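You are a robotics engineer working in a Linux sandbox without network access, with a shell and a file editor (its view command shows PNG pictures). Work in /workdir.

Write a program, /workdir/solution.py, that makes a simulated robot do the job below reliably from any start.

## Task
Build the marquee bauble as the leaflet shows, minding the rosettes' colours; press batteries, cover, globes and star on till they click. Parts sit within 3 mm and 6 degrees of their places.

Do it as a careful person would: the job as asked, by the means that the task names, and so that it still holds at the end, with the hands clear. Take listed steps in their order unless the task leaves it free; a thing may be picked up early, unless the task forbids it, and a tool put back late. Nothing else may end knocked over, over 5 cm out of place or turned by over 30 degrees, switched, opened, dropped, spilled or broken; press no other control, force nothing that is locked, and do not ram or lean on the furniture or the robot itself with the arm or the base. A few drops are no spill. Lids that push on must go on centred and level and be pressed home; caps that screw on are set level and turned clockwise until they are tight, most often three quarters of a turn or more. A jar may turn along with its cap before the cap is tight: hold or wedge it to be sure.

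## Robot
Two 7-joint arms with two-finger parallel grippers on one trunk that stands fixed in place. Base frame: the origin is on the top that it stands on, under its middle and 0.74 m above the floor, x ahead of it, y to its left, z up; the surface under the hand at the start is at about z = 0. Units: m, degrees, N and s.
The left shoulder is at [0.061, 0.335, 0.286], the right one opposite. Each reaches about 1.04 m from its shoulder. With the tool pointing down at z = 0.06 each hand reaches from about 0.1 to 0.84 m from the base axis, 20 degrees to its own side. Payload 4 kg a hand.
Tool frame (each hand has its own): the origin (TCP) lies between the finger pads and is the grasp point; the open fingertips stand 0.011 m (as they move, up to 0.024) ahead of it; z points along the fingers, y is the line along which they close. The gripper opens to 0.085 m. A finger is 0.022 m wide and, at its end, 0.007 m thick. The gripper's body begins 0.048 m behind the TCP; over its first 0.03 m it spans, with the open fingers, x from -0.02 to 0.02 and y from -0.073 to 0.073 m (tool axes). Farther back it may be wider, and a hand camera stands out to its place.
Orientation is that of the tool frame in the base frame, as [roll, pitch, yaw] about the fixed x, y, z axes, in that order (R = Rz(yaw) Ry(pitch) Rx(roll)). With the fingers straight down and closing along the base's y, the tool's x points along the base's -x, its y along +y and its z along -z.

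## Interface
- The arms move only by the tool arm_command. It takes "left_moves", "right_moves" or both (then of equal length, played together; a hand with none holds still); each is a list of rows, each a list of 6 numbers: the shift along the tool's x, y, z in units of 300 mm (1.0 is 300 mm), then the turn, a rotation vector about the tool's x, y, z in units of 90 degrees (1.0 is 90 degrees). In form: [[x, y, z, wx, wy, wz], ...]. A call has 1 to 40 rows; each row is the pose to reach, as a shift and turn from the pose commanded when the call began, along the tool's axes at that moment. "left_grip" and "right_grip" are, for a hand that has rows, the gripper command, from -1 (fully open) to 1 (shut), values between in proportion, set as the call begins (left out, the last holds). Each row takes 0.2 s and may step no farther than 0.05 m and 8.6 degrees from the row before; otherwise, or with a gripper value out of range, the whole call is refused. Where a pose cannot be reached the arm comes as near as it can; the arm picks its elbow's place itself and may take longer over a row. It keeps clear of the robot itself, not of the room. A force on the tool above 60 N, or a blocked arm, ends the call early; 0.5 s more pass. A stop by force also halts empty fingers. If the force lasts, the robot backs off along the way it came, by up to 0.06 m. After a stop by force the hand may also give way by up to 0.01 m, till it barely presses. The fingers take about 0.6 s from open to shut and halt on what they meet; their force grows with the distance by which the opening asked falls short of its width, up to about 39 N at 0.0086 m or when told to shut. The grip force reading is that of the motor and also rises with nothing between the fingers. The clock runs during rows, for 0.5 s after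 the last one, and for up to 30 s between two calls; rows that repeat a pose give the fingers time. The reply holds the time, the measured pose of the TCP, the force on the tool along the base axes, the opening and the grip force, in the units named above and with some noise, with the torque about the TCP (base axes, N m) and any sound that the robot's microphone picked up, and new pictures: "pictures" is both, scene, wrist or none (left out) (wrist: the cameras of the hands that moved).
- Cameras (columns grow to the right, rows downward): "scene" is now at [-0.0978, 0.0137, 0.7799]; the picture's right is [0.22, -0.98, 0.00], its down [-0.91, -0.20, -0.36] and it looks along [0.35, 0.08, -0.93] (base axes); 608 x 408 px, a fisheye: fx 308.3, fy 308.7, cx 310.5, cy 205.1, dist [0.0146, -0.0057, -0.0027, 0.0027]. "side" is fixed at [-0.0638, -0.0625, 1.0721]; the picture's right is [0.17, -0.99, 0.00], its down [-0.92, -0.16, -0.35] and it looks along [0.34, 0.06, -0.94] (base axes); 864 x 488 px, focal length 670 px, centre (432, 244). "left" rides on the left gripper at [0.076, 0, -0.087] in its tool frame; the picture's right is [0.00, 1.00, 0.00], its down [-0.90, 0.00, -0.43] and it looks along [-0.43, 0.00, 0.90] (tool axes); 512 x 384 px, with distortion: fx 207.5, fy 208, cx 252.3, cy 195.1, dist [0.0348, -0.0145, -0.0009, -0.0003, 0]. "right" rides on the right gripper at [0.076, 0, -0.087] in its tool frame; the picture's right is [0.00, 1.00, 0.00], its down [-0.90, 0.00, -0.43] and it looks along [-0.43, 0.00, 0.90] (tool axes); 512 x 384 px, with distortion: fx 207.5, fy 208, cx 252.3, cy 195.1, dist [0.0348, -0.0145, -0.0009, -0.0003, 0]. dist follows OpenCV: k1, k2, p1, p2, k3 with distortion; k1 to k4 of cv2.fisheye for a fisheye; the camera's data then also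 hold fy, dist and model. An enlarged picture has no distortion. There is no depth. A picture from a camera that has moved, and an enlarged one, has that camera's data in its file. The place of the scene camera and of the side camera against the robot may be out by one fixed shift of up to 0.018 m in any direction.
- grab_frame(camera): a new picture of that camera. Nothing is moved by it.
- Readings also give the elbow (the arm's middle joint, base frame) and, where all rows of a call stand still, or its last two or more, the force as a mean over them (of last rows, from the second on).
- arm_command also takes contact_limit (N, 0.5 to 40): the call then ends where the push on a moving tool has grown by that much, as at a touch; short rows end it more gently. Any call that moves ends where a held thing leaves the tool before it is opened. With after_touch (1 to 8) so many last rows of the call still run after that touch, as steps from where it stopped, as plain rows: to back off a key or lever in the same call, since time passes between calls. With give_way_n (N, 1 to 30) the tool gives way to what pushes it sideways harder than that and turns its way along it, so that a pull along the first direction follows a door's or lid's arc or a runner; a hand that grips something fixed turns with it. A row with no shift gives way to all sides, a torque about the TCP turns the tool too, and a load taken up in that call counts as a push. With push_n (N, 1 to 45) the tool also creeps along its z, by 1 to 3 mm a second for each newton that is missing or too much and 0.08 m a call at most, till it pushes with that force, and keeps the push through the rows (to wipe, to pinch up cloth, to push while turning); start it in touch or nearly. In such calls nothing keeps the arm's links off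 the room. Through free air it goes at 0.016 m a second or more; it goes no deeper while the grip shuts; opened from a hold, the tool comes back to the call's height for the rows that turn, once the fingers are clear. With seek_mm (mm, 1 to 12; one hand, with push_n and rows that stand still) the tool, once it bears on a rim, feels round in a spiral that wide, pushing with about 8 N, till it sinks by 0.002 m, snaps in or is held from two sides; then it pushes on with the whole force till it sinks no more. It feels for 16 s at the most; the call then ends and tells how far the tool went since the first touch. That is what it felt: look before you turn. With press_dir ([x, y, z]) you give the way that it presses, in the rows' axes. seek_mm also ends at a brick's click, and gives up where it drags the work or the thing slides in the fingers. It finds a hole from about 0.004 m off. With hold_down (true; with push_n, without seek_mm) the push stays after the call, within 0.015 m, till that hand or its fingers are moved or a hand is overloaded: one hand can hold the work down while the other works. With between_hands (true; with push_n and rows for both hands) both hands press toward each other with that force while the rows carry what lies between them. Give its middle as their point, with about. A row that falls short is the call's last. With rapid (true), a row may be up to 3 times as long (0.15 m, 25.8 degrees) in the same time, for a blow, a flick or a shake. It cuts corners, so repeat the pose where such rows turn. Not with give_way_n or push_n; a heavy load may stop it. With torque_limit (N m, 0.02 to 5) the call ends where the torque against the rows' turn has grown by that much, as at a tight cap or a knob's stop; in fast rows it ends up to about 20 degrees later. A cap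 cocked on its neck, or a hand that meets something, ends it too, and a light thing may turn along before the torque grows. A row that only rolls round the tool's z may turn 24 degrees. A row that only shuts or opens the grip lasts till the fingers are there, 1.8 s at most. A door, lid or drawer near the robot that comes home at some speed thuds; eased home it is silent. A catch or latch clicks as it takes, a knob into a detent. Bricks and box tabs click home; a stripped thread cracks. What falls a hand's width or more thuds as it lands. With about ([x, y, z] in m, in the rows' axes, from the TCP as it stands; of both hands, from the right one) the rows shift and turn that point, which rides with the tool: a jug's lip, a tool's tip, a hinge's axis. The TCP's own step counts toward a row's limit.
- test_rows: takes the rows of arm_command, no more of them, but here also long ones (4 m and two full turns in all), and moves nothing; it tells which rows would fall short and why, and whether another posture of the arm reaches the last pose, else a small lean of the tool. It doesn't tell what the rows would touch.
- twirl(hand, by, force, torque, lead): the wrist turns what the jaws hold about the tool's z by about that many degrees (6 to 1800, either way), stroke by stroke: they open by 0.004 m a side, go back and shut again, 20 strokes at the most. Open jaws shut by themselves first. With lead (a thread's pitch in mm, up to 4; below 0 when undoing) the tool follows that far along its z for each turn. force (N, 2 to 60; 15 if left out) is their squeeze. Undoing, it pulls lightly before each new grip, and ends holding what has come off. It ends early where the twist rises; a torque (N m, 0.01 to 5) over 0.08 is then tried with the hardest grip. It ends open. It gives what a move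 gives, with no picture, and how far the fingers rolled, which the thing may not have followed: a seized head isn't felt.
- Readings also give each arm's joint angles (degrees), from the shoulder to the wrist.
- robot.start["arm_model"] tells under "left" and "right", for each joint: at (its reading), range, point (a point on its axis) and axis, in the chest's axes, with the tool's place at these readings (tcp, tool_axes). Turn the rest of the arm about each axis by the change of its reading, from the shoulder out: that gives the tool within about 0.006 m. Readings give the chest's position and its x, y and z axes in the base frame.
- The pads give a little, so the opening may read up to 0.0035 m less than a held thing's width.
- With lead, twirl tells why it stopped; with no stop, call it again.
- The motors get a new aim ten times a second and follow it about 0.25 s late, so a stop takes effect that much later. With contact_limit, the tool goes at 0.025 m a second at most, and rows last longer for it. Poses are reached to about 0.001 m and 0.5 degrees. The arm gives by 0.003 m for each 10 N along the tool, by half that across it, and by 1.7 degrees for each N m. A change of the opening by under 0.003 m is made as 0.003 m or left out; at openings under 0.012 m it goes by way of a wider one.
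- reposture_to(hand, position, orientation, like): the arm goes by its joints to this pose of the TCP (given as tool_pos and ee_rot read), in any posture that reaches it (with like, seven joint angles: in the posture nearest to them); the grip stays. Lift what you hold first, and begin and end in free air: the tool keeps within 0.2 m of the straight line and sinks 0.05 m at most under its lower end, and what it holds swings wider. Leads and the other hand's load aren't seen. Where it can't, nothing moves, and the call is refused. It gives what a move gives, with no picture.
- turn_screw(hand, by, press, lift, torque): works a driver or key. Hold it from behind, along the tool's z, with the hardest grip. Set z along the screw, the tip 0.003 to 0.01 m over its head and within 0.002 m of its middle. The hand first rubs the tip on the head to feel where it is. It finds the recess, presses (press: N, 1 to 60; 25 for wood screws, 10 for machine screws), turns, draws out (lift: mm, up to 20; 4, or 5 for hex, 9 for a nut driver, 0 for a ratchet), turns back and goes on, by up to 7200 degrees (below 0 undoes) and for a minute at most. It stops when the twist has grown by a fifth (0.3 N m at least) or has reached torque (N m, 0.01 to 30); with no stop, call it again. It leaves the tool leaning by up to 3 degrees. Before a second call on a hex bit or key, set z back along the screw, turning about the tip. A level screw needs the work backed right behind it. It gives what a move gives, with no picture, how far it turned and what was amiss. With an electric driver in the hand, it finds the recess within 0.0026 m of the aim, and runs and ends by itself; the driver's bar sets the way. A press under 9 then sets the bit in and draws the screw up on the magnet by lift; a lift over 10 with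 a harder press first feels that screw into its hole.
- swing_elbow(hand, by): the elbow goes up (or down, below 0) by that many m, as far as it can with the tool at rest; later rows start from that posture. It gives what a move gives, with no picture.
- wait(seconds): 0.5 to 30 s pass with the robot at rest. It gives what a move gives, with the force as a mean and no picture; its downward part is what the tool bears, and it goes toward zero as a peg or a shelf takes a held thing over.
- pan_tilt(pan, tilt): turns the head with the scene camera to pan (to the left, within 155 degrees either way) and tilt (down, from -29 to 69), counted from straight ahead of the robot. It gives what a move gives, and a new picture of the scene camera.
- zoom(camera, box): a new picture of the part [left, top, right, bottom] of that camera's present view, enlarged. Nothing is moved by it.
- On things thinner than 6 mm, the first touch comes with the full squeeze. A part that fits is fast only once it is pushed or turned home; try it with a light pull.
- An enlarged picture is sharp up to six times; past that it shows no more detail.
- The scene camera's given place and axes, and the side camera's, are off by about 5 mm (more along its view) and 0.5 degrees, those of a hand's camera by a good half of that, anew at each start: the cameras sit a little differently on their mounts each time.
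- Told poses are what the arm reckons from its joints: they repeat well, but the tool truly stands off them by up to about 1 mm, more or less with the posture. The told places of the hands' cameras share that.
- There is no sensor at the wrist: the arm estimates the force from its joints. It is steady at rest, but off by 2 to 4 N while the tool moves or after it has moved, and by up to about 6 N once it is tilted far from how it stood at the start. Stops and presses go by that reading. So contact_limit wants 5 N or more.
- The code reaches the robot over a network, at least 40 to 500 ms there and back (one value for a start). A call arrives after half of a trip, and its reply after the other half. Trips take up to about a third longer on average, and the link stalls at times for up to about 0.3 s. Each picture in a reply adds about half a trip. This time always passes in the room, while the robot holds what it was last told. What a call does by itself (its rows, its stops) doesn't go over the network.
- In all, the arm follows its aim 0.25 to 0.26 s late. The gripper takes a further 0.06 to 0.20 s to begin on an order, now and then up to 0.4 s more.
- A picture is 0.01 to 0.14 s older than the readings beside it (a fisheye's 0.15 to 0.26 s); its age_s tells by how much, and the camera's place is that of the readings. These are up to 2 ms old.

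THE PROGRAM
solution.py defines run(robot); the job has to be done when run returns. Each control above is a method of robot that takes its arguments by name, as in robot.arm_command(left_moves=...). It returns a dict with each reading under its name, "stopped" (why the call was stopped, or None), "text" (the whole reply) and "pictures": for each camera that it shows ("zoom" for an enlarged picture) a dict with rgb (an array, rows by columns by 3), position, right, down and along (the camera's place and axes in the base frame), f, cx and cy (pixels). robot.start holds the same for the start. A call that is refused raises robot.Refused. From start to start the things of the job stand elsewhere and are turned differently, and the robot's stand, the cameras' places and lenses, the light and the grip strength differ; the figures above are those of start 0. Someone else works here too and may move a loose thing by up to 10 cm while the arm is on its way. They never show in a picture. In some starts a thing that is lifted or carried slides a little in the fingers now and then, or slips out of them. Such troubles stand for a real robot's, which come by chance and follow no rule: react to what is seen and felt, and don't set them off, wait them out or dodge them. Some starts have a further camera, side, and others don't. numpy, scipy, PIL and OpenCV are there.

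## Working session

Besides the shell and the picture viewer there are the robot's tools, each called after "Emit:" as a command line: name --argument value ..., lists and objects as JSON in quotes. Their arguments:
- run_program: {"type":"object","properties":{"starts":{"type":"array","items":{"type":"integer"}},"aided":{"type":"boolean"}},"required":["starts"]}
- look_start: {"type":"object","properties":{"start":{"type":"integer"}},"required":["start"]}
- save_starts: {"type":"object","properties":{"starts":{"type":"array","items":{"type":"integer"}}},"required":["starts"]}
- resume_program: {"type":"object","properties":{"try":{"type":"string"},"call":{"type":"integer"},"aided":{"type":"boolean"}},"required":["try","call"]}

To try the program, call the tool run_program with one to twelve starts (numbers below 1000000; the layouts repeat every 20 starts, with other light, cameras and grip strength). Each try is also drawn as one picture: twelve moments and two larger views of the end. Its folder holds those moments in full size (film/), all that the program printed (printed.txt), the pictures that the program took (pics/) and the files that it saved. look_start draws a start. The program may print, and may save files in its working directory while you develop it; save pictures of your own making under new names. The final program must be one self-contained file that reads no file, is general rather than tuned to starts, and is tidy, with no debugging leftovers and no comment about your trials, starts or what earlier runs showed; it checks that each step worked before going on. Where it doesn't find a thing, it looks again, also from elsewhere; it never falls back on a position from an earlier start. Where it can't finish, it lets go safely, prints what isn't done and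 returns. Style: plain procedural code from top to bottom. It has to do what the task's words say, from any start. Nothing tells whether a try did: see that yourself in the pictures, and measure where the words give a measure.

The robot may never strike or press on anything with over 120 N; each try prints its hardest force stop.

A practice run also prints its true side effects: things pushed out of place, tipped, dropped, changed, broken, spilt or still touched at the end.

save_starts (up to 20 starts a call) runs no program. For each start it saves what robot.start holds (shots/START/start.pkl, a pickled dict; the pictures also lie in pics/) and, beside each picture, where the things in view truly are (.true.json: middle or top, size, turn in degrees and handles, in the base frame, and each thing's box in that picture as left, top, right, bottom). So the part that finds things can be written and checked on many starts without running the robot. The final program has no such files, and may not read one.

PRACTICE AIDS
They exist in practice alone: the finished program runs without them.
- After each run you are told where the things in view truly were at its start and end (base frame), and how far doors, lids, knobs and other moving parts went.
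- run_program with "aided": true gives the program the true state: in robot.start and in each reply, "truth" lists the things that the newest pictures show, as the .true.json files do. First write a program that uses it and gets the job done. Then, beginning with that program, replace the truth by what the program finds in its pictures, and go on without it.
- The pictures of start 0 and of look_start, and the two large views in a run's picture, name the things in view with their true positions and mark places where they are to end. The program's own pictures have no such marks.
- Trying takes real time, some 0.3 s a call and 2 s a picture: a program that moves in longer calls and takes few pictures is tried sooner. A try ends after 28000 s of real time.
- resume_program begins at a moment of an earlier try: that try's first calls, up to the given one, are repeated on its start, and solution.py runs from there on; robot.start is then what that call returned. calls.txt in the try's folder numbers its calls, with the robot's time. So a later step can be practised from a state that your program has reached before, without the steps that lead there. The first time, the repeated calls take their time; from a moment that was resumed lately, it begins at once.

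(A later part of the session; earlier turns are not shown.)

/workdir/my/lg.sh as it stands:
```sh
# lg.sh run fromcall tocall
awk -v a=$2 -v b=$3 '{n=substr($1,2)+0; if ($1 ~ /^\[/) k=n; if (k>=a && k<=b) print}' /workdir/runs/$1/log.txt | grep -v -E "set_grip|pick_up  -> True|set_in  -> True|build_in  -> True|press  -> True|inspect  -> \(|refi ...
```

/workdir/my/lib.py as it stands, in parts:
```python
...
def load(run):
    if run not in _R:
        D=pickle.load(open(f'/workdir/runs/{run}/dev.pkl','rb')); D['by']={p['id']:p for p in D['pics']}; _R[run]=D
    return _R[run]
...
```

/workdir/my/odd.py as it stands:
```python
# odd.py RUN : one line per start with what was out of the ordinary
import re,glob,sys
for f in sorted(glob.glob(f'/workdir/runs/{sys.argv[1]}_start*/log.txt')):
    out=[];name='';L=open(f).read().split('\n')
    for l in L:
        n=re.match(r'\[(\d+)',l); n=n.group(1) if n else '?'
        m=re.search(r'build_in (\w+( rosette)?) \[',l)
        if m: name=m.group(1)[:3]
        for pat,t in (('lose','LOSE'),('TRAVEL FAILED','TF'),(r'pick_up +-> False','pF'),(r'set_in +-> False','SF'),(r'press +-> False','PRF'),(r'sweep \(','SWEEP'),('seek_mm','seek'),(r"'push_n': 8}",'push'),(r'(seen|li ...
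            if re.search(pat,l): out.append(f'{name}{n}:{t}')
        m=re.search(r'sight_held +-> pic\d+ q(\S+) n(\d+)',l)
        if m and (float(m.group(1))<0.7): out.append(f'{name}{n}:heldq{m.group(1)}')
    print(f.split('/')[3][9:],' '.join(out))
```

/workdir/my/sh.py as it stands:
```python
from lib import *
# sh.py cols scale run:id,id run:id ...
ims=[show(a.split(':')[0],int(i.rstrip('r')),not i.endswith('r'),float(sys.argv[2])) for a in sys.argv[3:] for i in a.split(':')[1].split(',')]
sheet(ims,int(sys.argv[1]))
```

Emit:
run_program --starts '[48,56,49,43,46,42,40,51,54,57,41,53]' --aided true

```text
start 48: the program ran to its end; ended at 1241 s after 867 calls; force stops 0; side effects: none; picture: runs/018_start48/film.png
truly, at the start (base frame, m): plaid insert middle [0.446, 0.354, 0.019], turned 67.0 degrees; paper rosette middle [0.477, -0.19, 0.016], turned -90.0 degrees; paper rosette middle [0.402, -0.265, 0.016], turned -90.0 degrees; paper rosette middle [0.477, -0.34, 0.016], turned -90.0 degrees; paper rosette middle [0.402, -0.34, 0.016], turned -90.0 degrees; paper rosette middle [0.477, -0.265, 0.016], turned -90.0 degrees; paper rosette middle [0.402, -0.19, 0.016], turned -90.0 degrees; light globe middle [0.315, -0.16, 0.018], turned 115.0 degrees; light globe middle [0.388, -0.411, 0.018], turned -98.0 degrees; light globe middle [0.353, -0.268, 0.018], turned -59.0 degrees; light globe middle [0.259, -0.16, 0.018], turned 123.0 degrees; light globe middle [0.541, -0.398, 0.012], turned -16.0 degrees; light globe middle [0.246, -0.369, 0.018], turned -141.0 degrees; glitter star middle [0.183, 0.099, 0.007], turned -112.0 degrees; battery middle [0.273, 0.32, 0.013], turned -90.0 degrees; battery middle [0.273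, 0.23, 0.013], turned -90.0 degrees
truly, at the end (base frame, m): plaid insert middle [0.354, -0.017, 0.029], turned 91.0 degrees; paper rosette middle [0.353, -0.077, 0.024], turned -72.0 degrees; paper rosette middle [0.406, -0.046, 0.024], turned -63.0 degrees; paper rosette middle [0.301, -0.048, 0.024], turned -43.0 degrees; paper rosette middle [0.352, 0.043, 0.024], turned -41.0 degrees; paper rosette middle [0.301, 0.011, 0.024], turned -42.0 degrees; paper rosette middle [0.404, 0.013, 0.024], turned -70.0 degrees; light globe middle [0.405, -0.047, 0.043], turned -112.0 degrees; light globe middle [0.301, 0.012, 0.043], turned -52.0 degrees; light globe middle [0.354, -0.078, 0.043], turned 22.0 degrees; light globe middle [0.405, 0.013, 0.043], turned 83.0 degrees; light globe middle [0.352, 0.042, 0.043], turned 16.0 degrees; light globe middle [0.301, -0.048, 0.043], turned -23.0 degrees; glitter star middle [0.354, -0.015, 0.038], turned -17.0 degrees; battery middle [0.467, -0.017, 0.023], turned -90.0 degrees; battery middle [0.493, -0.016, 0.023], turned -90.0 degrees
The bauble is built.
t=1241 calls=867 pics=137 cpu=131

start 56: the program ran to its end; ended at 1355 s after 848 calls; force stops 0; side effects: none; picture: runs/018_start56/film.png
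truly, at the start (base frame, m): plaid insert middle [0.436, 0.245, 0.02], turned -115.0 degrees; paper rosette middle [0.477, -0.29, 0.016], turned -90.0 degrees; paper rosette middle [0.402, -0.365, 0.016], turned -90.0 degrees; paper rosette middle [0.477, -0.44, 0.016], turned -90.0 degrees; paper rosette middle [0.402, -0.44, 0.016], turned -90.0 degrees; paper rosette middle [0.477, -0.365, 0.016], turned -90.0 degrees; paper rosette middle [0.402, -0.29, 0.016], turned -90.0 degrees; light globe middle [0.542, -0.406, 0.013], turned -57.0 degrees; light globe middle [0.373, -0.503, 0.019], turned 22.0 degrees; light globe middle [0.528, -0.48, 0.019], turned -112.0 degrees; light globe middle [0.25, -0.332, 0.019], turned 14.0 degrees; light globe middle [0.295, -0.24, 0.019], turned 82.0 degrees; light globe middle [0.348, -0.416, 0.019], turned -127.0 degrees; glitter star middle [0.22, 0.126, 0.009], turned 87.0 degrees; battery middle [0.273, 0.22, 0.013], turned -90.0 degrees; battery middle [0.273, 0.13, 0.013], turned -90.0 degrees
truly, at the end (base frame, m): plaid insert middle [0.35, -0.119, 0.029], turned -89.0 degrees; paper rosette middle [0.351, -0.179, 0.024], turned -69.0 degrees; paper rosette middle [0.402, -0.149, 0.024], turned -59.0 degrees; paper rosette middle [0.402, -0.089, 0.024], turned -45.0 degrees; paper rosette middle [0.349, -0.06, 0.024], turned -25.0 degrees; paper rosette middle [0.298, -0.09, 0.024], turned -46.0 degrees; paper rosette middle [0.299, -0.15, 0.024], turned -8.0 degrees; light globe middle [0.35, -0.059, 0.043], turned -24.0 degrees; light globe middle [0.299, -0.149, 0.043], turned -62.0 degrees; light globe middle [0.298, -0.089, 0.043], turned -161.0 degrees; light globe middle [0.403, -0.148, 0.043],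 turned -38.0 degrees; light globe middle [0.402, -0.088, 0.043], turned -29.0 degrees; light globe middle [0.351, -0.178, 0.043], turned -46.0 degrees; glitter star middle [0.351, -0.117, 0.038], turned -18.0 degrees; battery middle [0.465, -0.117, 0.023], turned -90.0 degrees; battery middle [0.49, -0.117, 0.023], turned -90.0 degrees
The bauble is built.
t=1355 calls=848 pics=141 cpu=154

start 49: the program ran to its end; ended at 1001 s after 751 calls; force stops 0; side effects: none; picture: runs/018_start49/film.png
truly, at the start (base frame, m): plaid insert middle [0.481, 0.336, 0.021], turned 97.0 degrees; paper rosette middle [0.477, -0.19, 0.016], turned -90.0 degrees; paper rosette middle [0.402, -0.265, 0.016], turned -90.0 degrees; paper rosette middle [0.477, -0.34, 0.016], turned -90.0 degrees; paper rosette middle [0.402, -0.34, 0.016], turned -90.0 degrees; paper rosette middle [0.477, -0.265, 0.016], turned -90.0 degrees; paper rosette middle [0.402, -0.19, 0.016], turned -90.0 degrees; light globe middle [0.353, -0.143, 0.018], turned 67.0 degrees; light globe middle [0.218, -0.337, 0.012], turned -149.0 degrees; light globe middle [0.484, -0.451, 0.012], turned -137.0 degrees; light globe middle [0.35, -0.321, 0.018], turned 146.0 degrees; light globe middle [0.374, -0.408, 0.018], turned -88.0 degrees; light globe middle [0.236, -0.263, 0.018], turned -161.0 degrees; glitter star middle [0.315, 0.166, 0.013], turned 77.0 degrees; battery middle [0.273, 0.32, 0.013], turned -90.0 degrees; battery middle [0.273, 0.23, 0.013], turned -90.0 degrees
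truly, at the end (base frame, m): plaid insert middle [0.353, -0.015, 0.029], turned 90.0 degrees; paper rosette middle [0.351, -0.074, 0.024], turned -73.0 degrees; paper rosette middle [0.404, -0.045, 0.024], turned -61.0 degrees; paper rosette middle [0.3, -0.044, 0.024], turned -45.0 degrees; paper rosette middle [0.352, 0.045, 0.024], turned -34.0 degrees; paper rosette middle [0.3, 0.016, 0.024], turned -48.0 degrees; paper rosette middle [0.404, 0.015, 0.024], turned -73.0 degrees; light globe middle [0.404, 0.015, 0.043], turned 83.0 degrees; light globe middle [0.3, 0.016, 0.043], turned -24.0 degrees; light globe middle [0.352, 0.046, 0.043], turned -172.0 degrees; light globe middle [0.403, -0.045, 0.043], turned -37.0 degrees; light globe middle [0.299, -0.044, 0.043], turned -23.0 degrees; light globe middle [0.351, -0.074, 0.043], turned -39.0 degrees; glitter star middle [0.351, -0.016, 0.038], turned 125.0 degrees; battery middle [0.466, -0.015, 0.023], turned -91.0 degrees; battery middle [0.491, -0.016, 0.023], turned -92.0 degrees
The bauble is built.
t=1001 calls=751 pics=127 cpu=132

start 43: the program ran to its end; ended at 799 s after 729 calls; force stops 0; side effects: none; picture: runs/018_start43/film.png
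truly, at the start (base frame, m): plaid insert middle [0.417, 0.275, 0.024], turned -90.0 degrees; paper rosette middle [0.477, -0.19, 0.016], turned -90.0 degrees; paper rosette middle [0.402, -0.265, 0.016], turned -90.0 degrees; paper rosette middle [0.477, -0.34, 0.016], turned -90.0 degrees; paper rosette middle [0.402, -0.34, 0.016], turned -90.0 degrees; paper rosette middle [0.477, -0.265, 0.016], turned -90.0 degrees; paper rosette middle [0.402, -0.19, 0.016], turned -90.0 degrees; light globe middle [0.29, -0.365, 0.018], turned 161.0 degrees; light globe middle [0.479, -0.439, 0.012], turned -102.0 degrees; light globe middle [0.293, -0.273, 0.018], turned -57.0 degrees; light globe middle [0.345, -0.143, 0.018], turned -169.0 degrees; light globe middle [0.395, -0.405, 0.018], turned -151.0 degrees; light globe middle [0.292, -0.433, 0.012], turned -84.0 degrees; glitter star middle [0.143, 0.018, 0.007], turned 158.0 degrees; battery middle [0.273, 0.32, 0.013], turned -90.0 degrees; battery middle [0.273, 0.23, 0.013], turned -90.0 degrees
truly, at the end (base frame, m): plaid insert middle [0.351, -0.017, 0.029], turned -90.0 degrees; paper rosette middle [0.352, -0.076, 0.024], turned -62.0 degrees; paper rosette middle [0.3, 0.013, 0.024], turned -44.0 degrees; paper rosette middle [0.299, -0.048, 0.024], turned -46.0 degrees; paper rosette middle [0.352, 0.043, 0.024], turned -32.0 degrees; paper rosette middle [0.403, -0.047, 0.024], turned -62.0 degrees; paper rosette middle [0.403, 0.013, 0.024], turned -73.0 degrees; light globe middle [0.351, -0.076, 0.043], turned -84.0 degrees; light globe middle [0.351, 0.044, 0.043], turned -132.0 degrees; light globe middle [0.403, 0.014, 0.043], turned -39.0 degrees; light globe middle [0.403, -0.046,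 0.043], turned -83.0 degrees; light globe middle [0.299, 0.014, 0.043], turned -68.0 degrees; light globe middle [0.299, -0.046, 0.043], turned -16.0 degrees; glitter star middle [0.353, -0.017, 0.038], turned -90.0 degrees; battery middle [0.466, -0.016, 0.023], turned -90.0 degrees; battery middle [0.491, -0.016, 0.023], turned -90.0 degrees
The bauble is built.
t=799 calls=729 pics=122 cpu=111

start 46: the program ran to its end; ended at 1039 s after 825 calls; force stops 0; side effects: none; picture: runs/018_start46/film.png
truly, at the start (base frame, m): plaid insert middle [0.449, 0.4, 0.02], turned 178.0 degrees; paper rosette middle [0.477, -0.14, 0.016], turned -90.0 degrees; paper rosette middle [0.402, -0.215, 0.016], turned -90.0 degrees; paper rosette middle [0.477, -0.29, 0.016], turned -90.0 degrees; paper rosette middle [0.402, -0.29, 0.016], turned -90.0 degrees; paper rosette middle [0.477, -0.215, 0.016], turned -90.0 degrees; paper rosette middle [0.402, -0.14, 0.016], turned -90.0 degrees; light globe middle [0.431, -0.356, 0.018], turned -68.0 degrees; light globe middle [0.331, -0.279, 0.019], turned -1.0 degrees; light globe middle [0.575, -0.221, 0.012], turned -31.0 degrees; light globe middle [0.291, -0.382, 0.012], turned -51.0 degrees; light globe middle [0.217, -0.262, 0.012], turned 167.0 degrees; light globe middle [0.216, -0.127, 0.012], turned 161.0 degrees; glitter star middle [0.166, 0.158, 0.007], turned 10.0 degrees; battery middle [0.273, 0.37, 0.013], turned -90.0 degrees; battery middle [0.273, 0.28, 0.013], turned -90.0 degrees
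truly, at the end (base frame, m): plaid insert middle [0.356, 0.033, 0.029], turned 91.0 degrees; paper rosette middle [0.357, -0.027, 0.024], turned -73.0 degrees; paper rosette middle [0.408, 0.004, 0.024], turned -59.0 degrees; paper rosette middle [0.305, 0.002, 0.024], turned -47.0 degrees; paper rosette middle [0.354, 0.093, 0.024], turned -47.0 degrees; paper rosette middle [0.303, 0.061, 0.024], turned -43.0 degrees; paper rosette middle [0.407, 0.064, 0.024], turned -72.0 degrees; light globe middle [0.303, 0.002, 0.043], turned -20.0 degrees; light globe middle [0.406, 0.064, 0.043], turned -66.0 degrees; light globe middle [0.302, 0.062, 0.043], turned 7.0 degrees; light globe middle [0.354, 0.093, 0.043], turned -61.0 degrees; light globe middle [0.407, 0.004, 0.043], turned 121.0 degrees; light globe middle [0.356, -0.027, 0.043], turned -84.0 degrees; glitter star middle [0.358, 0.033, 0.038], turned -89.0 degrees; battery middle [0.469, 0.035, 0.023], turned -89.0 degrees; battery middle [0.495, 0.035, 0.023], turned -90.0 degrees
The bauble is built.
t=1039 calls=825 pics=132 cpu=122

start 42: the program ran to its end; ended at 1018 s after 769 calls; force stops 0; side effects: none; picture: runs/018_start42/film.png
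truly, at the start (base frame, m): plaid insert middle [0.407, 0.211, 0.023], turned -90.0 degrees; paper rosette middle [0.477, -0.29, 0.016], turned -90.0 degrees; paper rosette middle [0.402, -0.365, 0.016], turned -90.0 degrees; paper rosette middle [0.477, -0.44, 0.016], turned -90.0 degrees; paper rosette middle [0.402, -0.44, 0.016], turned -90.0 degrees; paper rosette middle [0.477, -0.365, 0.016], turned -90.0 degrees; paper rosette middle [0.402, -0.29, 0.016], turned -90.0 degrees; light globe middle [0.252, -0.274, 0.019], turned -174.0 degrees; light globe middle [0.275, -0.399, 0.019], turned 3.0 degrees; light globe middle [0.415, -0.509, 0.019], turned 22.0 degrees; light globe middle [0.24, -0.327, 0.019], turned 68.0 degrees; light globe middle [0.31, -0.532, 0.012], turned -97.0 degrees; light globe middle [0.249, -0.471, 0.019], turned 142.0 degrees; glitter star middle [0.147, 0.132, 0.007], turned 96.0 degrees; battery middle [0.273, 0.22, 0.013], turned -90.0 degrees; battery middle [0.273, 0.13, 0.013], turned -90.0 degrees
truly, at the end (base frame, m): plaid insert middle [0.352, -0.116, 0.029], turned -91.0 degrees; paper rosette middle [0.352, -0.056, 0.024], turned -47.0 degrees; paper rosette middle [0.404, -0.147, 0.024], turned -61.0 degrees; paper rosette middle [0.3, -0.145, 0.024], turned -31.0 degrees; paper rosette middle [0.352, -0.176, 0.024], turned -58.0 degrees; paper rosette middle [0.3, -0.085, 0.024], turned -46.0 degrees; paper rosette middle [0.404, -0.087, 0.024], turned -63.0 degrees; light globe middle [0.352, -0.176, 0.043], turned -82.0 degrees; light globe middle [0.405, -0.086, 0.043], turned -82.0 degrees; light globe middle [0.354, -0.056, 0.043], turned 27.0 degrees; light globe middle [0.3, -0.145, 0.043], turned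 52.0 degrees; light globe middle [0.301, -0.085, 0.043], turned 7.0 degrees; light globe middle [0.404, -0.146, 0.043], turned -82.0 degrees; glitter star middle [0.35, -0.115, 0.038], turned 54.0 degrees; battery middle [0.467, -0.117, 0.023], turned -91.0 degrees; battery middle [0.493, -0.118, 0.023], turned -91.0 degrees
The bauble is built.
t=1018 calls=769 pics=128 cpu=130

start 40: the program ran to its end; ended at 1111 s after 793 calls; force stops 0; side effects: none; picture: runs/018_start40/film.png
truly, at the start (base frame, m): plaid insert middle [0.44, 0.363, 0.019], turned -140.0 degrees; paper rosette middle [0.477, -0.19, 0.016], turned -90.0 degrees; paper rosette middle [0.402, -0.265, 0.016], turned -90.0 degrees; paper rosette middle [0.477, -0.34, 0.016], turned -90.0 degrees; paper rosette middle [0.402, -0.34, 0.016], turned -90.0 degrees; paper rosette middle [0.477, -0.265, 0.016], turned -90.0 degrees; paper rosette middle [0.402, -0.19, 0.016], turned -90.0 degrees; light globe middle [0.368, -0.142, 0.019], turned 1.0 degrees; light globe middle [0.435, -0.438, 0.013], turned -112.0 degrees; light globe middle [0.252, -0.144, 0.019], turned -176.0 degrees; light globe middle [0.31, -0.408, 0.019], turned 171.0 degrees; light globe middle [0.302, -0.343, 0.019], turned -144.0 degrees; light globe middle [0.316, -0.195, 0.019], turned -78.0 degrees; glitter star middle [0.136, 0.206, 0.007], turned -148.0 degrees; battery middle [0.273, 0.32, 0.013], turned -90.0 degrees; battery middle [0.273, 0.23, 0.013], turned -90.0 degrees
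truly, at the end (base frame, m): plaid insert middle [0.354, -0.016, 0.029], turned 90.0 degrees; paper rosette middle [0.354, -0.075, 0.024], turned -61.0 degrees; paper rosette middle [0.404, -0.046, 0.024], turned -60.0 degrees; paper rosette middle [0.301, -0.046, 0.024], turned -44.0 degrees; paper rosette middle [0.353, 0.044, 0.024], turned -23.0 degrees; paper rosette middle [0.302, 0.014, 0.024], turned -44.0 degrees; paper rosette middle [0.406, 0.015, 0.024], turned -72.0 degrees; light globe middle [0.406, 0.014, 0.043], turned -83.0 degrees; light globe middle [0.302, 0.014, 0.043], turned 39.0 degrees; light globe middle [0.353, -0.076, 0.043], turned 173.0 degrees; light globe middle [0.354, 0.044, 0.043], turned 31.0 degrees; light globe middle [0.301, -0.046, 0.043], turned -22.0 degrees; light globe middle [0.405, -0.046, 0.043], turned -85.0 degrees; glitter star middle [0.352, -0.017, 0.038], turned 126.0 degrees; battery middle [0.468, -0.017, 0.023], turned -90.0 degrees; battery middle [0.493, -0.017, 0.023], turned -90.0 degrees
The bauble is built.
t=1111 calls=793 pics=131 cpu=136

start 51: the program ran to its end; ended at 538 s after 375 calls; force stops 0; side effects: none; picture: runs/018_start51/film.png
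truly, at the start (base frame, m): plaid insert middle [0.411, 0.279, 0.022], turned -165.0 degrees; paper rosette middle [0.477, -0.24, 0.016], turned -90.0 degrees; paper rosette middle [0.402, -0.315, 0.016], turned -90.0 degrees; paper rosette middle [0.477, -0.39, 0.016], turned -90.0 degrees; paper rosette middle [0.402, -0.39, 0.016], turned -90.0 degrees; paper rosette middle [0.477, -0.315, 0.016], turned -90.0 degrees; paper rosette middle [0.402, -0.24, 0.016], turned -90.0 degrees; light globe middle [0.293, -0.206, 0.019], turned 106.0 degrees; light globe middle [0.287, -0.472, 0.017], turned -90.0 degrees; light globe middle [0.349, -0.312, 0.019], turned 157.0 degrees; light globe middle [0.434, -0.499, 0.012], turned -64.0 degrees; light globe middle [0.502, -0.458, 0.019], turned -24.0 degrees; light globe middle [0.215, -0.349, 0.012], turned 151.0 degrees; glitter star middle [0.238, 0.07, 0.013], turned -170.0 degrees; battery middle [0.273, 0.27, 0.013], turned -90.0 degrees; battery middle [0.273, 0.18, 0.013], turned -90.0 degrees
truly, at the end (base frame, m): plaid insert middle [0.355, -0.067, 0.029], turned 90.0 degrees; paper rosette middle [0.355, -0.127, 0.024], turned -73.0 degrees; paper rosette middle [0.406, -0.097, 0.024], turned -62.0 degrees; paper rosette middle [0.342, -0.081, 0.034], turned -45.0 degrees; paper rosette middle [0.402, -0.39, 0.016], turned -90.0 degrees; paper rosette middle [0.477, -0.315, 0.016], turned -90.0 degrees; paper rosette middle [0.407, -0.037, 0.024], turned -59.0 degrees; light globe middle [0.288, -0.207, 0.018], turned 167.0 degrees; light globe middle [0.282, -0.472, 0.016], turned -125.0 degrees; light globe middle [0.348, -0.316, 0.018], turned -142.0 degrees; light globe middle [0.434, -0.499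, 0.012], turned -64.0 degrees; light globe middle [0.505, -0.454, 0.018], turned 38.0 degrees; light globe middle [0.215, -0.349, 0.012], turned 151.0 degrees; glitter star middle [0.239, 0.07, 0.013], turned -170.0 degrees; battery middle [0.469, -0.067, 0.023], turned -90.0 degrees; battery middle [0.494, -0.067, 0.023], turned -90.0 degrees
Not done: gold rosette, green rosette, red rosette, globe, globe, globe, globe, globe, globe, star
t=538 calls=375 pics=93 cpu=107

start 54: the program ran to its end; ended at 932 s after 767 calls; force stops 0; side effects: none; picture: runs/018_start54/film.png
truly, at the start (base frame, m): plaid insert middle [0.445, 0.328, 0.022], turned -87.0 degrees; paper rosette middle [0.477, -0.19, 0.016], turned -90.0 degrees; paper rosette middle [0.402, -0.265, 0.016], turned -90.0 degrees; paper rosette middle [0.477, -0.34, 0.016], turned -90.0 degrees; paper rosette middle [0.402, -0.34, 0.016], turned -90.0 degrees; paper rosette middle [0.477, -0.265, 0.016], turned -90.0 degrees; paper rosette middle [0.402, -0.19, 0.016], turned -90.0 degrees; light globe middle [0.325, -0.267, 0.018], turned -144.0 degrees; light globe middle [0.257, -0.134, 0.018], turned 61.0 degrees; light globe middle [0.246, -0.399, 0.019], turned 156.0 degrees; light globe middle [0.223, -0.292, 0.012], turned 170.0 degrees; light globe middle [0.303, -0.409, 0.018], turned -74.0 degrees; light globe middle [0.223, -0.211, 0.012], turned 156.0 degrees; glitter star middle [0.158, 0.034, 0.007], turned -117.0 degrees; battery middle [0.273, 0.32, 0.013], turned -90.0 degrees; battery middle [0.273, 0.23, 0.013], turned -90.0 degrees
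truly, at the end (base frame, m): plaid insert middle [0.351, -0.015, 0.029], turned -90.0 degrees; paper rosette middle [0.352, -0.075, 0.024], turned -58.0 degrees; paper rosette middle [0.404, -0.046, 0.024], turned -61.0 degrees; paper rosette middle [0.299, -0.045, 0.024], turned -32.0 degrees; paper rosette middle [0.351, 0.045, 0.024], turned -33.0 degrees; paper rosette middle [0.299, 0.015, 0.024], turned -47.0 degrees; paper rosette middle [0.403, 0.015, 0.024], turned -72.0 degrees; light globe middle [0.352, -0.075, 0.043], turned -24.0 degrees; light globe middle [0.404, 0.015, 0.043], turned 65.0 degrees; light globe middle [0.3, 0.015, 0.043], turned -44.0 degrees; light globe middle [0.3, -0.045, 0.043], turned -22.0 degrees; light globe middle [0.352, 0.045, 0.043], turned -58.0 degrees; light globe middle [0.404, -0.045, 0.043], turned -127.0 degrees; glitter star middle [0.351, -0.013, 0.038], turned -18.0 degrees; battery middle [0.466, -0.015, 0.023], turned -90.0 degrees; battery middle [0.492, -0.015, 0.023], turned -91.0 degrees
The bauble is built.
t=932 calls=767 pics=123 cpu=119

start 57: the program ran to its end; ended at 964 s after 798 calls; force stops 0; side effects: none; picture: runs/018_start57/film.png
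truly, at the start (base frame, m): plaid insert middle [0.464, 0.336, 0.021], turned 177.0 degrees; paper rosette middle [0.477, -0.19, 0.016], turned -90.0 degrees; paper rosette middle [0.402, -0.265, 0.016], turned -90.0 degrees; paper rosette middle [0.477, -0.34, 0.016], turned -90.0 degrees; paper rosette middle [0.402, -0.34, 0.016], turned -90.0 degrees; paper rosette middle [0.477, -0.265, 0.016], turned -90.0 degrees; paper rosette middle [0.402, -0.19, 0.016], turned -90.0 degrees; light globe middle [0.219, -0.259, 0.012], turned 161.0 degrees; light globe middle [0.268, -0.401, 0.018], turned -34.0 degrees; light globe middle [0.542, -0.333, 0.013], turned -31.0 degrees; light globe middle [0.333, -0.391, 0.018], turned 6.0 degrees; light globe middle [0.428, -0.399, 0.018], turned -43.0 degrees; light globe middle [0.346, -0.234, 0.019], turned -15.0 degrees; glitter star middle [0.09, 0.088, 0.007], turned 165.0 degrees; battery middle [0.273, 0.32, 0.013], turned -90.0 degrees; battery middle [0.273, 0.23, 0.013], turned -90.0 degrees
truly, at the end (base frame, m): plaid insert middle [0.352, -0.013, 0.029], turned 91.0 degrees; paper rosette middle [0.353, -0.074, 0.024], turned -74.0 degrees; paper rosette middle [0.404, -0.043, 0.024], turned -57.0 degrees; paper rosette middle [0.301, -0.045, 0.024], turned -43.0 degrees; paper rosette middle [0.351, 0.045, 0.024], turned -42.0 degrees; paper rosette middle [0.3, 0.015, 0.024], turned -40.0 degrees; paper rosette middle [0.404, 0.017, 0.024], turned -74.0 degrees; light globe middle [0.3, -0.044, 0.043], turned -53.0 degrees; light globe middle [0.352, -0.074, 0.043], turned -22.0 degrees; light globe middle [0.351, 0.046, 0.043], turned -31.0 degrees; light globe middle [0.404, -0.043, 0.043],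 turned -36.0 degrees; light globe middle [0.299, 0.016, 0.043], turned 144.0 degrees; light globe middle [0.403, 0.017, 0.043], turned -22.0 degrees; glitter star middle [0.355, -0.013, 0.038], turned -90.0 degrees; battery middle [0.466, -0.012, 0.023], turned -90.0 degrees; battery middle [0.491, -0.012, 0.023], turned -90.0 degrees
The bauble is built.
t=964 calls=798 pics=128 cpu=127

start 41: the program ran to its end; ended at 1107 s after 773 calls; force stops 0; side effects: none; picture: runs/018_start41/film.png
truly, at the start (base frame, m): plaid insert middle [0.473, 0.342, 0.021], turned 92.0 degrees; paper rosette middle [0.477, -0.19, 0.016], turned -90.0 degrees; paper rosette middle [0.402, -0.265, 0.016], turned -90.0 degrees; paper rosette middle [0.477, -0.34, 0.016], turned -90.0 degrees; paper rosette middle [0.402, -0.34, 0.016], turned -90.0 degrees; paper rosette middle [0.477, -0.265, 0.016], turned -90.0 degrees; paper rosette middle [0.402, -0.19, 0.016], turned -90.0 degrees; light globe middle [0.347, -0.279, 0.018], turned -65.0 degrees; light globe middle [0.447, -0.448, 0.013], turned -94.0 degrees; light globe middle [0.31, -0.408, 0.018], turned -166.0 degrees; light globe middle [0.282, -0.187, 0.018], turned -10.0 degrees; light globe middle [0.344, -0.355, 0.018], turned -39.0 degrees; light globe middle [0.25, -0.228, 0.018], turned 99.0 degrees; glitter star middle [0.125, 0.093, 0.007], turned -122.0 degrees; battery middle [0.273, 0.32, 0.013], turned -90.0 degrees; battery middle [0.273, 0.23, 0.013], turned -90.0 degrees
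truly, at the end (base frame, m): plaid insert middle [0.354, -0.016, 0.029], turned 89.0 degrees; paper rosette middle [0.352, -0.076, 0.024], turned -72.0 degrees; paper rosette middle [0.405, -0.047, 0.024], turned -63.0 degrees; paper rosette middle [0.301, -0.045, 0.024], turned -44.0 degrees; paper rosette middle [0.354, 0.044, 0.024], turned -46.0 degrees; paper rosette middle [0.302, 0.015, 0.024], turned -48.0 degrees; paper rosette middle [0.407, 0.013, 0.024], turned -73.0 degrees; light globe middle [0.405, 0.014, 0.043], turned 19.0 degrees; light globe middle [0.354, 0.045, 0.043], turned -146.0 degrees; light globe middle [0.352, -0.075, 0.043], turned -68.0 degrees; light globe middle [0.3, -0.044, 0.043], turned -22.0 degrees; light globe middle [0.404, -0.046, 0.043], turned -23.0 degrees; light globe middle [0.301, 0.016, 0.043], turned -52.0 degrees; glitter star middle [0.355, -0.014, 0.038], turned -19.0 degrees; battery middle [0.467, -0.018, 0.023], turned -91.0 degrees; battery middle [0.493, -0.018, 0.023], turned -91.0 degrees
The bauble is built.
t=1106 calls=773 pics=124 cpu=119

start 53: the program ran to its end; ended at 1160 s after 825 calls; force stops 0; side effects: none; picture: runs/018_start53/film.png
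truly, at the start (base frame, m): plaid insert middle [0.388, 0.393, 0.017], turned 179.0 degrees; paper rosette middle [0.477, -0.19, 0.016], turned -90.0 degrees; paper rosette middle [0.402, -0.265, 0.016], turned -90.0 degrees; paper rosette middle [0.477, -0.34, 0.016], turned -90.0 degrees; paper rosette middle [0.402, -0.34, 0.016], turned -90.0 degrees; paper rosette middle [0.477, -0.265, 0.016], turned -90.0 degrees; paper rosette middle [0.402, -0.19, 0.016], turned -90.0 degrees; light globe middle [0.322, -0.143, 0.019], turned 126.0 degrees; light globe middle [0.312, -0.327, 0.019], turned -155.0 degrees; light globe middle [0.51, -0.439, 0.012], turned -62.0 degrees; light globe middle [0.29, -0.389, 0.019], turned 130.0 degrees; light globe middle [0.24, -0.375, 0.019], turned 3.0 degrees; light globe middle [0.258, -0.151, 0.019], turned 163.0 degrees; glitter star middle [0.355, 0.131, 0.013], turned 177.0 degrees; battery middle [0.273, 0.32, 0.013], turned -90.0 degrees; battery middle [0.273, 0.23, 0.013], turned -90.0 degrees
truly, at the end (base frame, m): plaid insert middle [0.354, -0.012, 0.029], turned 90.0 degrees; paper rosette middle [0.354, -0.072, 0.024], turned -63.0 degrees; paper rosette middle [0.302, 0.018, 0.024], turned -38.0 degrees; paper rosette middle [0.302, -0.042, 0.024], turned -31.0 degrees; paper rosette middle [0.354, 0.049, 0.024], turned -43.0 degrees; paper rosette middle [0.406, -0.041, 0.024], turned -59.0 degrees; paper rosette middle [0.406, 0.019, 0.024], turned -58.0 degrees; light globe middle [0.302, 0.017, 0.043], turned -9.0 degrees; light globe middle [0.406, 0.018, 0.043], turned -20.0 degrees; light globe middle [0.354, 0.048, 0.043], turned 9.0 degrees; light globe middle [0.407, -0.042, 0.043], turned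 -21.0 degrees; light globe middle [0.355, -0.072, 0.043], turned -66.0 degrees; light globe middle [0.303, -0.043, 0.043], turned -55.0 degrees; glitter star middle [0.355, -0.014, 0.038], turned -161.0 degrees; battery middle [0.469, -0.012, 0.024], turned -90.0 degrees; battery middle [0.494, -0.012, 0.023], turned -90.0 degrees
The bauble is built.
t=1160 calls=825 pics=130 cpu=123
```

```bash
cd /workdir; python3 my/odd.py 018; sh my/lg.sh 018_start51 275 375 150 | head -70
```

```text
40 red344:SLIP red347:LOSE red348:SF glo496:PRF glo606:push sta788:push
41 bat62:SLIP glo636:push sta768:push
42 glo698:rp
43 
46 bat61:SLIP bat97:SLIP glo432:PRF glo441:SLIP glo528:rp glo567:SLIP sta795:unseen sta795:SF sta820:push
48 gol245:rp glo451:SLIP glo495:SLIP glo533:LOSE glo534:SF glo549:SLIP glo687:SLIP
49 glo397:push glo398:seek glo460:push glo461:seek sta739:push
51 gol280:SLIP gol283:LOSE gol284:SF gol289:pF gol298:pF gol304:pF gol304:pF gol304:SWEEP gol353:pF gol367:pF gol373:pF gol373:pF
53 bat97:SLIP glo470:push glo471:seek glo609:push glo610:seek glo642:SLIP glo643:LOSE glo708:push glo709:seek glo767:push sta813:push sta814:seek
54 sta762:push
56 bat97:SLIP gol192:SLIP gol195:LOSE gol196:SF gol196:pF glo745:rp sta843:push sta844:seek
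57 bat62:SLIP bat98:SLIP glo530:push glo697:rp
[275] feel -> 0.653 r err[0.9 -0.1] at [478.2 -389.4 35.7]y134.7l[-0.8 -0.1] F[1.9 -0.3 1.3] o54.0 q7 86 
[278] set_in [-52. -30. 23.]y0.0l[0. 0.]
[280] ~ {} [348.3 -84.6 125.5] F [0.9 0.2 1.2] None stopped in row 8 (right hand): the held thing left the tool; the comma 
[282] sight_seat -> True [355.4 -67.3 0.]y-0.3l[0. -0.] q1.00 pic[282] 
[283] put_down [478.2 -389.4 35.7]y134.7l[-0.8 -0.1]
[283] lose 
[284] set_in -> False 
[284] pick_up gold rosette [347.7 -84.8 36.5]y59.5l[0. 0.] False
[285] plan_grasp -> (right,[347.7 -84.8 55.5]y60.0l[-0. -0.],0.054,40) 
[288] inspect -> None 
[289] inspect -> None 
[289] pick_up -> False 
[289] survey 
[293] leaflet_pose -> [352.5 -52.4 0.]y0.0l[-0. 0.] 
[293] pick_up gold rosette [339.8 -77.9 36.5]y-0.1l[-0.2 -0.] False
[294] plan_grasp -> (right,[339.8 -78. 55.5]y-165.0l[-0.2 -0.],0.054,40) 
[297] refit -> ([344. -79.8 34.]y-6.4l[8.5 13.3],0.653) (pic297) 
[297] refit -> ([342.7 -80.8 36.4]y-2.6l[-0.4 0.1],0.606) (pic297) 
[297] inspect -> None 
[298] refit -> ([344.2 -78.2 35.9]y3.5l[6.6 13.7],0.67) (pic298) 
[298] refit -> ([344.3 -77.8 36.]y-0.3l[7.3 13.1],0.67) (pic298) 
[298] inspect -> None 
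[298] pick_up -> False 
[298] pick_up gold rosette [511.5 -81.6 15.5]y0.7l[-0. 0.1] False
[299] plan_grasp -> (right,[511.5 -81.6 34.5]y150.0l[-0. 0.1],0.054,40) cpu3
[303] inspect -> None 
[304] inspect -> None 
[304] pick_up -> False 
[304] pick_up gold rosette [476.8 -81.7 15.5]y0.2l[0. 0.] False
[304] plan_grasp -> None cpu5
[304] plan_grasp -> None cpu4
[304] pick_up -> False 
[304] sweep (gold rosette)
[348] pick_up gold rosette [349.8 -76.4 36.5]y0.8l[-0.2 -0.2] False
[349] plan_grasp -> (right,[349.7 -76.5 55.5]y75.0l[-0.2 -0.2],0.054,40) 
[352] inspect -> None 
[353] inspect -> None 
[353] pick_up -> False 
[353] survey 
[357] leaflet_pose -> [352.5 -52.4 0.]y0.0l[-0. 0.] 
[357] pick_up gold rosette [339.8 -77.1 36.5]y-0.6l[-0.2 -0.] False
[358] plan_grasp -> (right,[339.7 -77.1 55.5]y-165.0l[-0.2 -0.],0.054,40) 
[361] refit -> ([344.1 -78.8 33.9]y-11.5l[5.1 23.6],0.82) (pic361) 
[362] plan_grasp -> (right,[345.7 -71.2 51.2]y75.0l[5.1 23.6],0.054,40) 
[366] inspect -> None 
[367] inspect -> None 
[367] pick_up -> False 
[367] pick_up gold rosette [511.5 -81.5 15.5]y0.7l[0. 0.1] False
[368] plan_grasp -> (right,[511.5 -81.5 34.5]y150.0l[0. 0.1],0.054,40) cpu3
[372] inspect -> None 
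[373] inspect -> None 
[373] pick_up -> False 
[373] pick_up gold rosette [476.6 -81.7 15.5]y0.8l[0. 0.] False
[373] plan_grasp -> None cpu5
[373] plan_grasp -> None cpu4
[373] pick_up -> False 
[373] build_in -> False 
```

```bash
cd /workdir/my; python3 sh.py 4 0.6 018_start51:288r,297,298,352r,361,366r,367r,289r; python3 - <<'EOF'
from lib import *
D=load('018_start51'); print([t for t in D['by'][361]['truth'] if 'rosette' in t['name']][2])
EOF
grep -h -E "left the tool" ../runs/018_start*/log.txt | cut -c1-60 | head -30; grep -B3 -A3 "left the tool" ../runs/018_start57/log.txt | head -8 | cut -c1-170
```

```text
{'name': 'paper rosette', 'centre': [0.342, -0.081, 0.034], 'size': [0.04, 0.04, 0.005], 'yaw': -45.0, 'tilt': 35, 'foot_top_z': [0.019, 0.049]}
[344 t480]     ~ {} [ 401.9 -147.1  123.6] F [ 0.3 -0.4 -1.1
[62 t105]      ~ {} [493.4 -17.   86. ] F [-0.3  2.6  0.5] N
[61 t92]      ~ {} [495.7  33.2  81.7] F [-0.5  1.5 -3.1] No
[97 t130]      ~ {} [466.9  35.1  68. ] F [-1.6 -1.1 -1.8] N
[441 t554]      ~ {} [403.3  64.  114. ] F [ 3.1 -1.3 -1.2] 
[567 t723]      ~ {} [353.2 -26.8 111.2] F [ 1.2 -1.5 -2.3] 
[451 t644]     ~ {} [374.3 161.9  62.9] F [-1.4  1.9 -0.6] N
[495 t705]     ~ {} [ 326.2 -157.2   53.4] F [-0.7  0.5  0.5
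[549 t779]     ~ {} [406.2 -45.8  68.8] F [ 0.7 -1.5 -0.3] N
[687 t983]      ~ {} [300.7 -47.8 115.1] F [ 0.4 -0.9 -0.5] 
[280 t393]     ~ {} [348.3 -84.6 125.5] F [0.9 0.2 1.2] None
[97 t140]      ~ {} [468.7 -16.1  84.7] F [-0.5 -0.3  0.1] N
[642 t889]      ~ {} [ 368.7 -158.3  124.9] F [-1.2  0.4 -1.
[97 t165]      ~ {} [ 467.4 -118.1   77.4] F [-0.9 -0.9 -0.2
[192 t338]     ~ {} [449.1 -95.2 124.9] F [-0.2  0.3  1.4] N
[62 t91]      ~ {} [493.2 -15.7  75.2] F [ 1.   0.3 -1.5] No
[98 t127]      ~ {} [468.5 -14.5  78.5] F [1.  1.1 0.8] None
[57 t85]    set_grip  -> None ask 6.0 o6.9 f0.0 
[60 t89]    feel  -> 5.83 l err[ 0.9 -0.2] at [492.3 -15.3  58. ]y-90.8l[ 0.2 -0.2] F[-0.2  0.8  0.2] o6.9 q7 66 
[61 t89]      ~ {'push_n': 12} [493.  -15.9  50.8] F [0.7 0.6 6. ] heard: snap  
[62 t91]      ~ {} [493.2 -15.7  75.2] F [ 1.   0.3 -1.5] None stopped in row 2 (left hand): the held thing left the tool; the comman 
[63 t93]   press  -> True  
[63 t93]  set_in  -> True  
[63 t93] build_in  -> True  
--
```

View /workdir/my/t1.png

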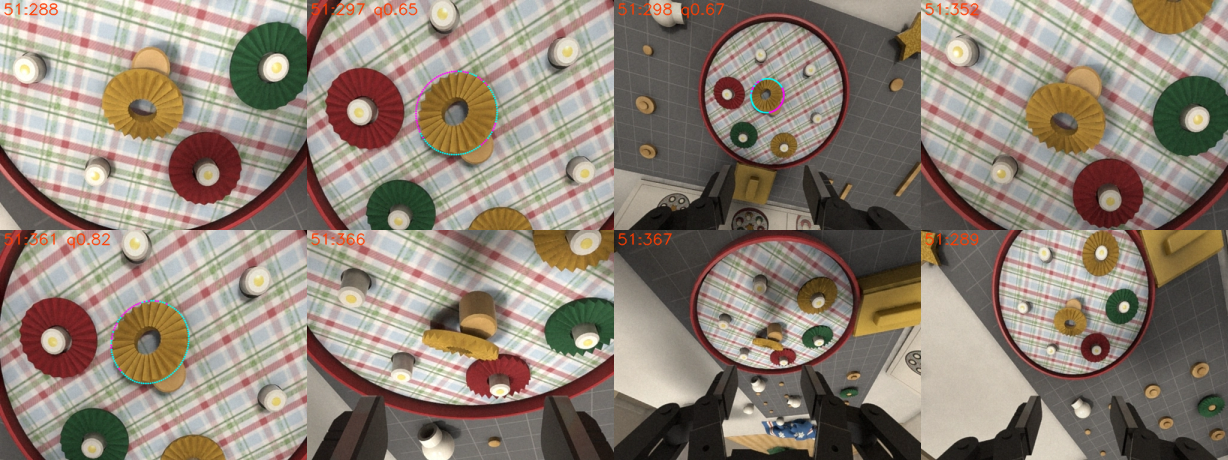

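```bash
cd /workdir; sh my/lg.sh 018_start40 480 505 140 | grep -v plan_gr; echo; sh my/lg.sh 018_start46 415 441 140| grep -v plan_gr; echo;  sh my/lg.sh 018_start46 780 825 140| grep -v plan_gr
```

```text
[483] refit -> ([406.5 -47.2 48.1]y0.0l[0. -0.],0.959) (pic483) 
[483] seen_in -> [406.5 -47.2 48.1]y0.0l[0. -0.] goal [405.9 -47.2 47.]y-0.5l[-0. 0.] 
[483] press right [406.5 -47.2 61.6]
[488] feel -> 9.44 r err[0.5 -0.3] at [407. -47.5 85.1]y44.6l[0.3 -0.] F[0.1 -0.6 -0.1] o5.1 q7 2 
[489] ~ {'push_n': 12} [407.3 -46. 83.8] F [-1.1 -0.8 12.] None 
[490] ~ {'push_n': 20} [408.2 -44.6 82.9] F [-1.8 -1.4 19.8] None 
[491] ~ {'push_n': 28} [408.3 -44. 82.8] F [-3.5 -1.5 28.] None 
[492] ~ {'push_n': 36} [408.9 -43.4 82.8] F [-5.3 -1.8 35.5] None 
[493] ~ {'push_n': 45} [408.9 -42.9 82.7] F [-6. -3.4 44.9] None 
[494] ~ {'push_n': 45} [409.1 -42.8 82.7] F [-5.7 -3.1 44.8] None 
[496] press -> False 
[498] refit -> ([407.1 -46.6 46.6]y0.0l[0. -0.],0.959) (pic498) 
[498] seen_in -> [407.1 -46.6 46.6]y0.0l[0. -0.] goal [405.9 -47.2 47.]y-0.5l[-0. 0.] 
[498] press right [407.1 -46.6 60.1]
[503] feel -> 8.68 r err[0. 0.8] at [407.1 -45.8 82.8]y44.7l[-0.2 0.1] F[0.6 0.9 1.1] o5.5 q7 1 
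[504] ~ {'push_n': 12} [408.2 -44.8 82.7] F [-0.8 -0.2 11.8] None 
[505] ~ {'push_n': 20} [408.6 -44.3 82.6] F [-0.6 -0.3 18.7] heard: snap 

[416] feel -> 6.7 r err[0.2 -0.4] at [403.7 62.6 64.8]y149.9l[-0.2 0.3] F[1.6 -1.6 -0.6] o26.5 q7 76 
[420] refit -> ([402.8 62. 48.]y0.0l[0. -0.],0.986) (pic420) 
[420] seen_in -> [402.8 62. 48.]y0.0l[0. -0.] goal [402.9 62.3 47.]y14.6l[0. -0.] 
[420] press right [402.8 62. 61.5]
[425] feel -> 9.08 r err[-0.2 0.7] at [402.6 62.7 84.6]y150.0l[-0.1 -0.] F[2.4 -0.4 -0.5] o4.8 q7 77 
[426] ~ {'push_n': 12} [404.3 64.2 83.5] F [1.1 -2.5 11.6] None 
[427] ~ {'push_n': 20} [404.3 65.1 82.6] F [-0.7 -3.3 20.4] None 
[428] ~ {'push_n': 28} [404.5 65.7 82.5] F [-1.5 -5.1 27.1] None 
[429] ~ {'push_n': 36} [404.9 66. 82.4] F [-3. -6.3 35.6] None 
[430] ~ {'push_n': 45} [405.2 66.6 82.4] F [-3.7 -8.6 44.3] None 
[432] press -> False 
[434] refit -> ([402.8 62.7 46.4]y-0.0l[-0. 0.],1) (pic434) 
[434] seen_in -> [402.8 62.7 46.4]y-0.0l[-0. 0.] goal [402.9 62.3 47.]y14.6l[0. -0.] 
[434] press right [402.8 62.7 59.9]
[439] feel -> 8.97 r err[-0.1 0.5] at [402.7 63.2 82.9]y149.8l[-0.2 0.1] F[1.7 -1.1 -1.6] o6.9 q7 77 
[440] ~ {'push_n': 12} [403.7 64.5 82.9] F [0.4 -3.8 13.2] heard: snap 
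[441] ~ {} [403.3 64. 114.] F [3.1 -1.3 -1.2] None stopped in row 3 (right hand): the held thing left the tool; the comma 

[780] set_in [0. 0. 46.]y0.0l[0. 0.]
[785] sight_seat -> True [354.2 30.1 0.]y0.5l[0. -0.] q0.87 pic[785] cpu2
[788] sight_held -> pic788 q0.79 n1 in [-0.7 -2.8 13.4] now [354.4 29.4 68.8]y-71.2l[0.3 0.1] 
[791] feel -> 6.3 r err[0.5 -0.2] at [357.5 30.7 59.7]y90.0l[-0.1 -0.1] F[2.2 -1.4 0.7] o43.5 q7 89 
[795] refit -> ([354.9 30.6 46.3]y-71.0l[-7.2 12.4],0.809) (pic795) 
[795] seen_in -> None goal [354.2 30.1 46.]y-71.5l[0. -0.] 
[795] set_in -> False 
[795] pick_up star [354.7 30. 46.3]y-71.7l[-0.2 -0.1] False
[797] refit -> ([354.9 29.8 45.8]y0.4l[0.3 0.3],0.86) (pic797) 
[800] refit -> ([355.1 29.7 45.8]y0.2l[0.3 -0.3],0.843) (pic797,pic800) 
[805] feel -> -0.0746 r err[-0.5 0.6] at [357.8 30.2 59.3]y90.3l[0.5 -0.2] F[3.2 -1.1 -0.1] o57.3 q7 90 
[808] set_in [0. 0. 46.]y0.0l[0. 0.]
[813] sight_seat -> True [355.1 29.8 0.]y0.5l[0. -0.] q0.88 pic[813] 
[816] sight_held -> pic816 q0.79 n1 in [-0.5 -3.1 13.7] now [355.3 29.9 66.9]y0.6l[0.3 -0.] 
[819] feel -> 11.6 r err[0.2 0.3] at [358.4 30.6 65.3]y90.9l[0.4 0.1] F[-0.3 -1.8 -1.4] o43.3 q7 90 
[820] ~ {'push_n': 8} [358.2 30.5 58.2] F [-2. -4.5 9.5] heard: snap 
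```

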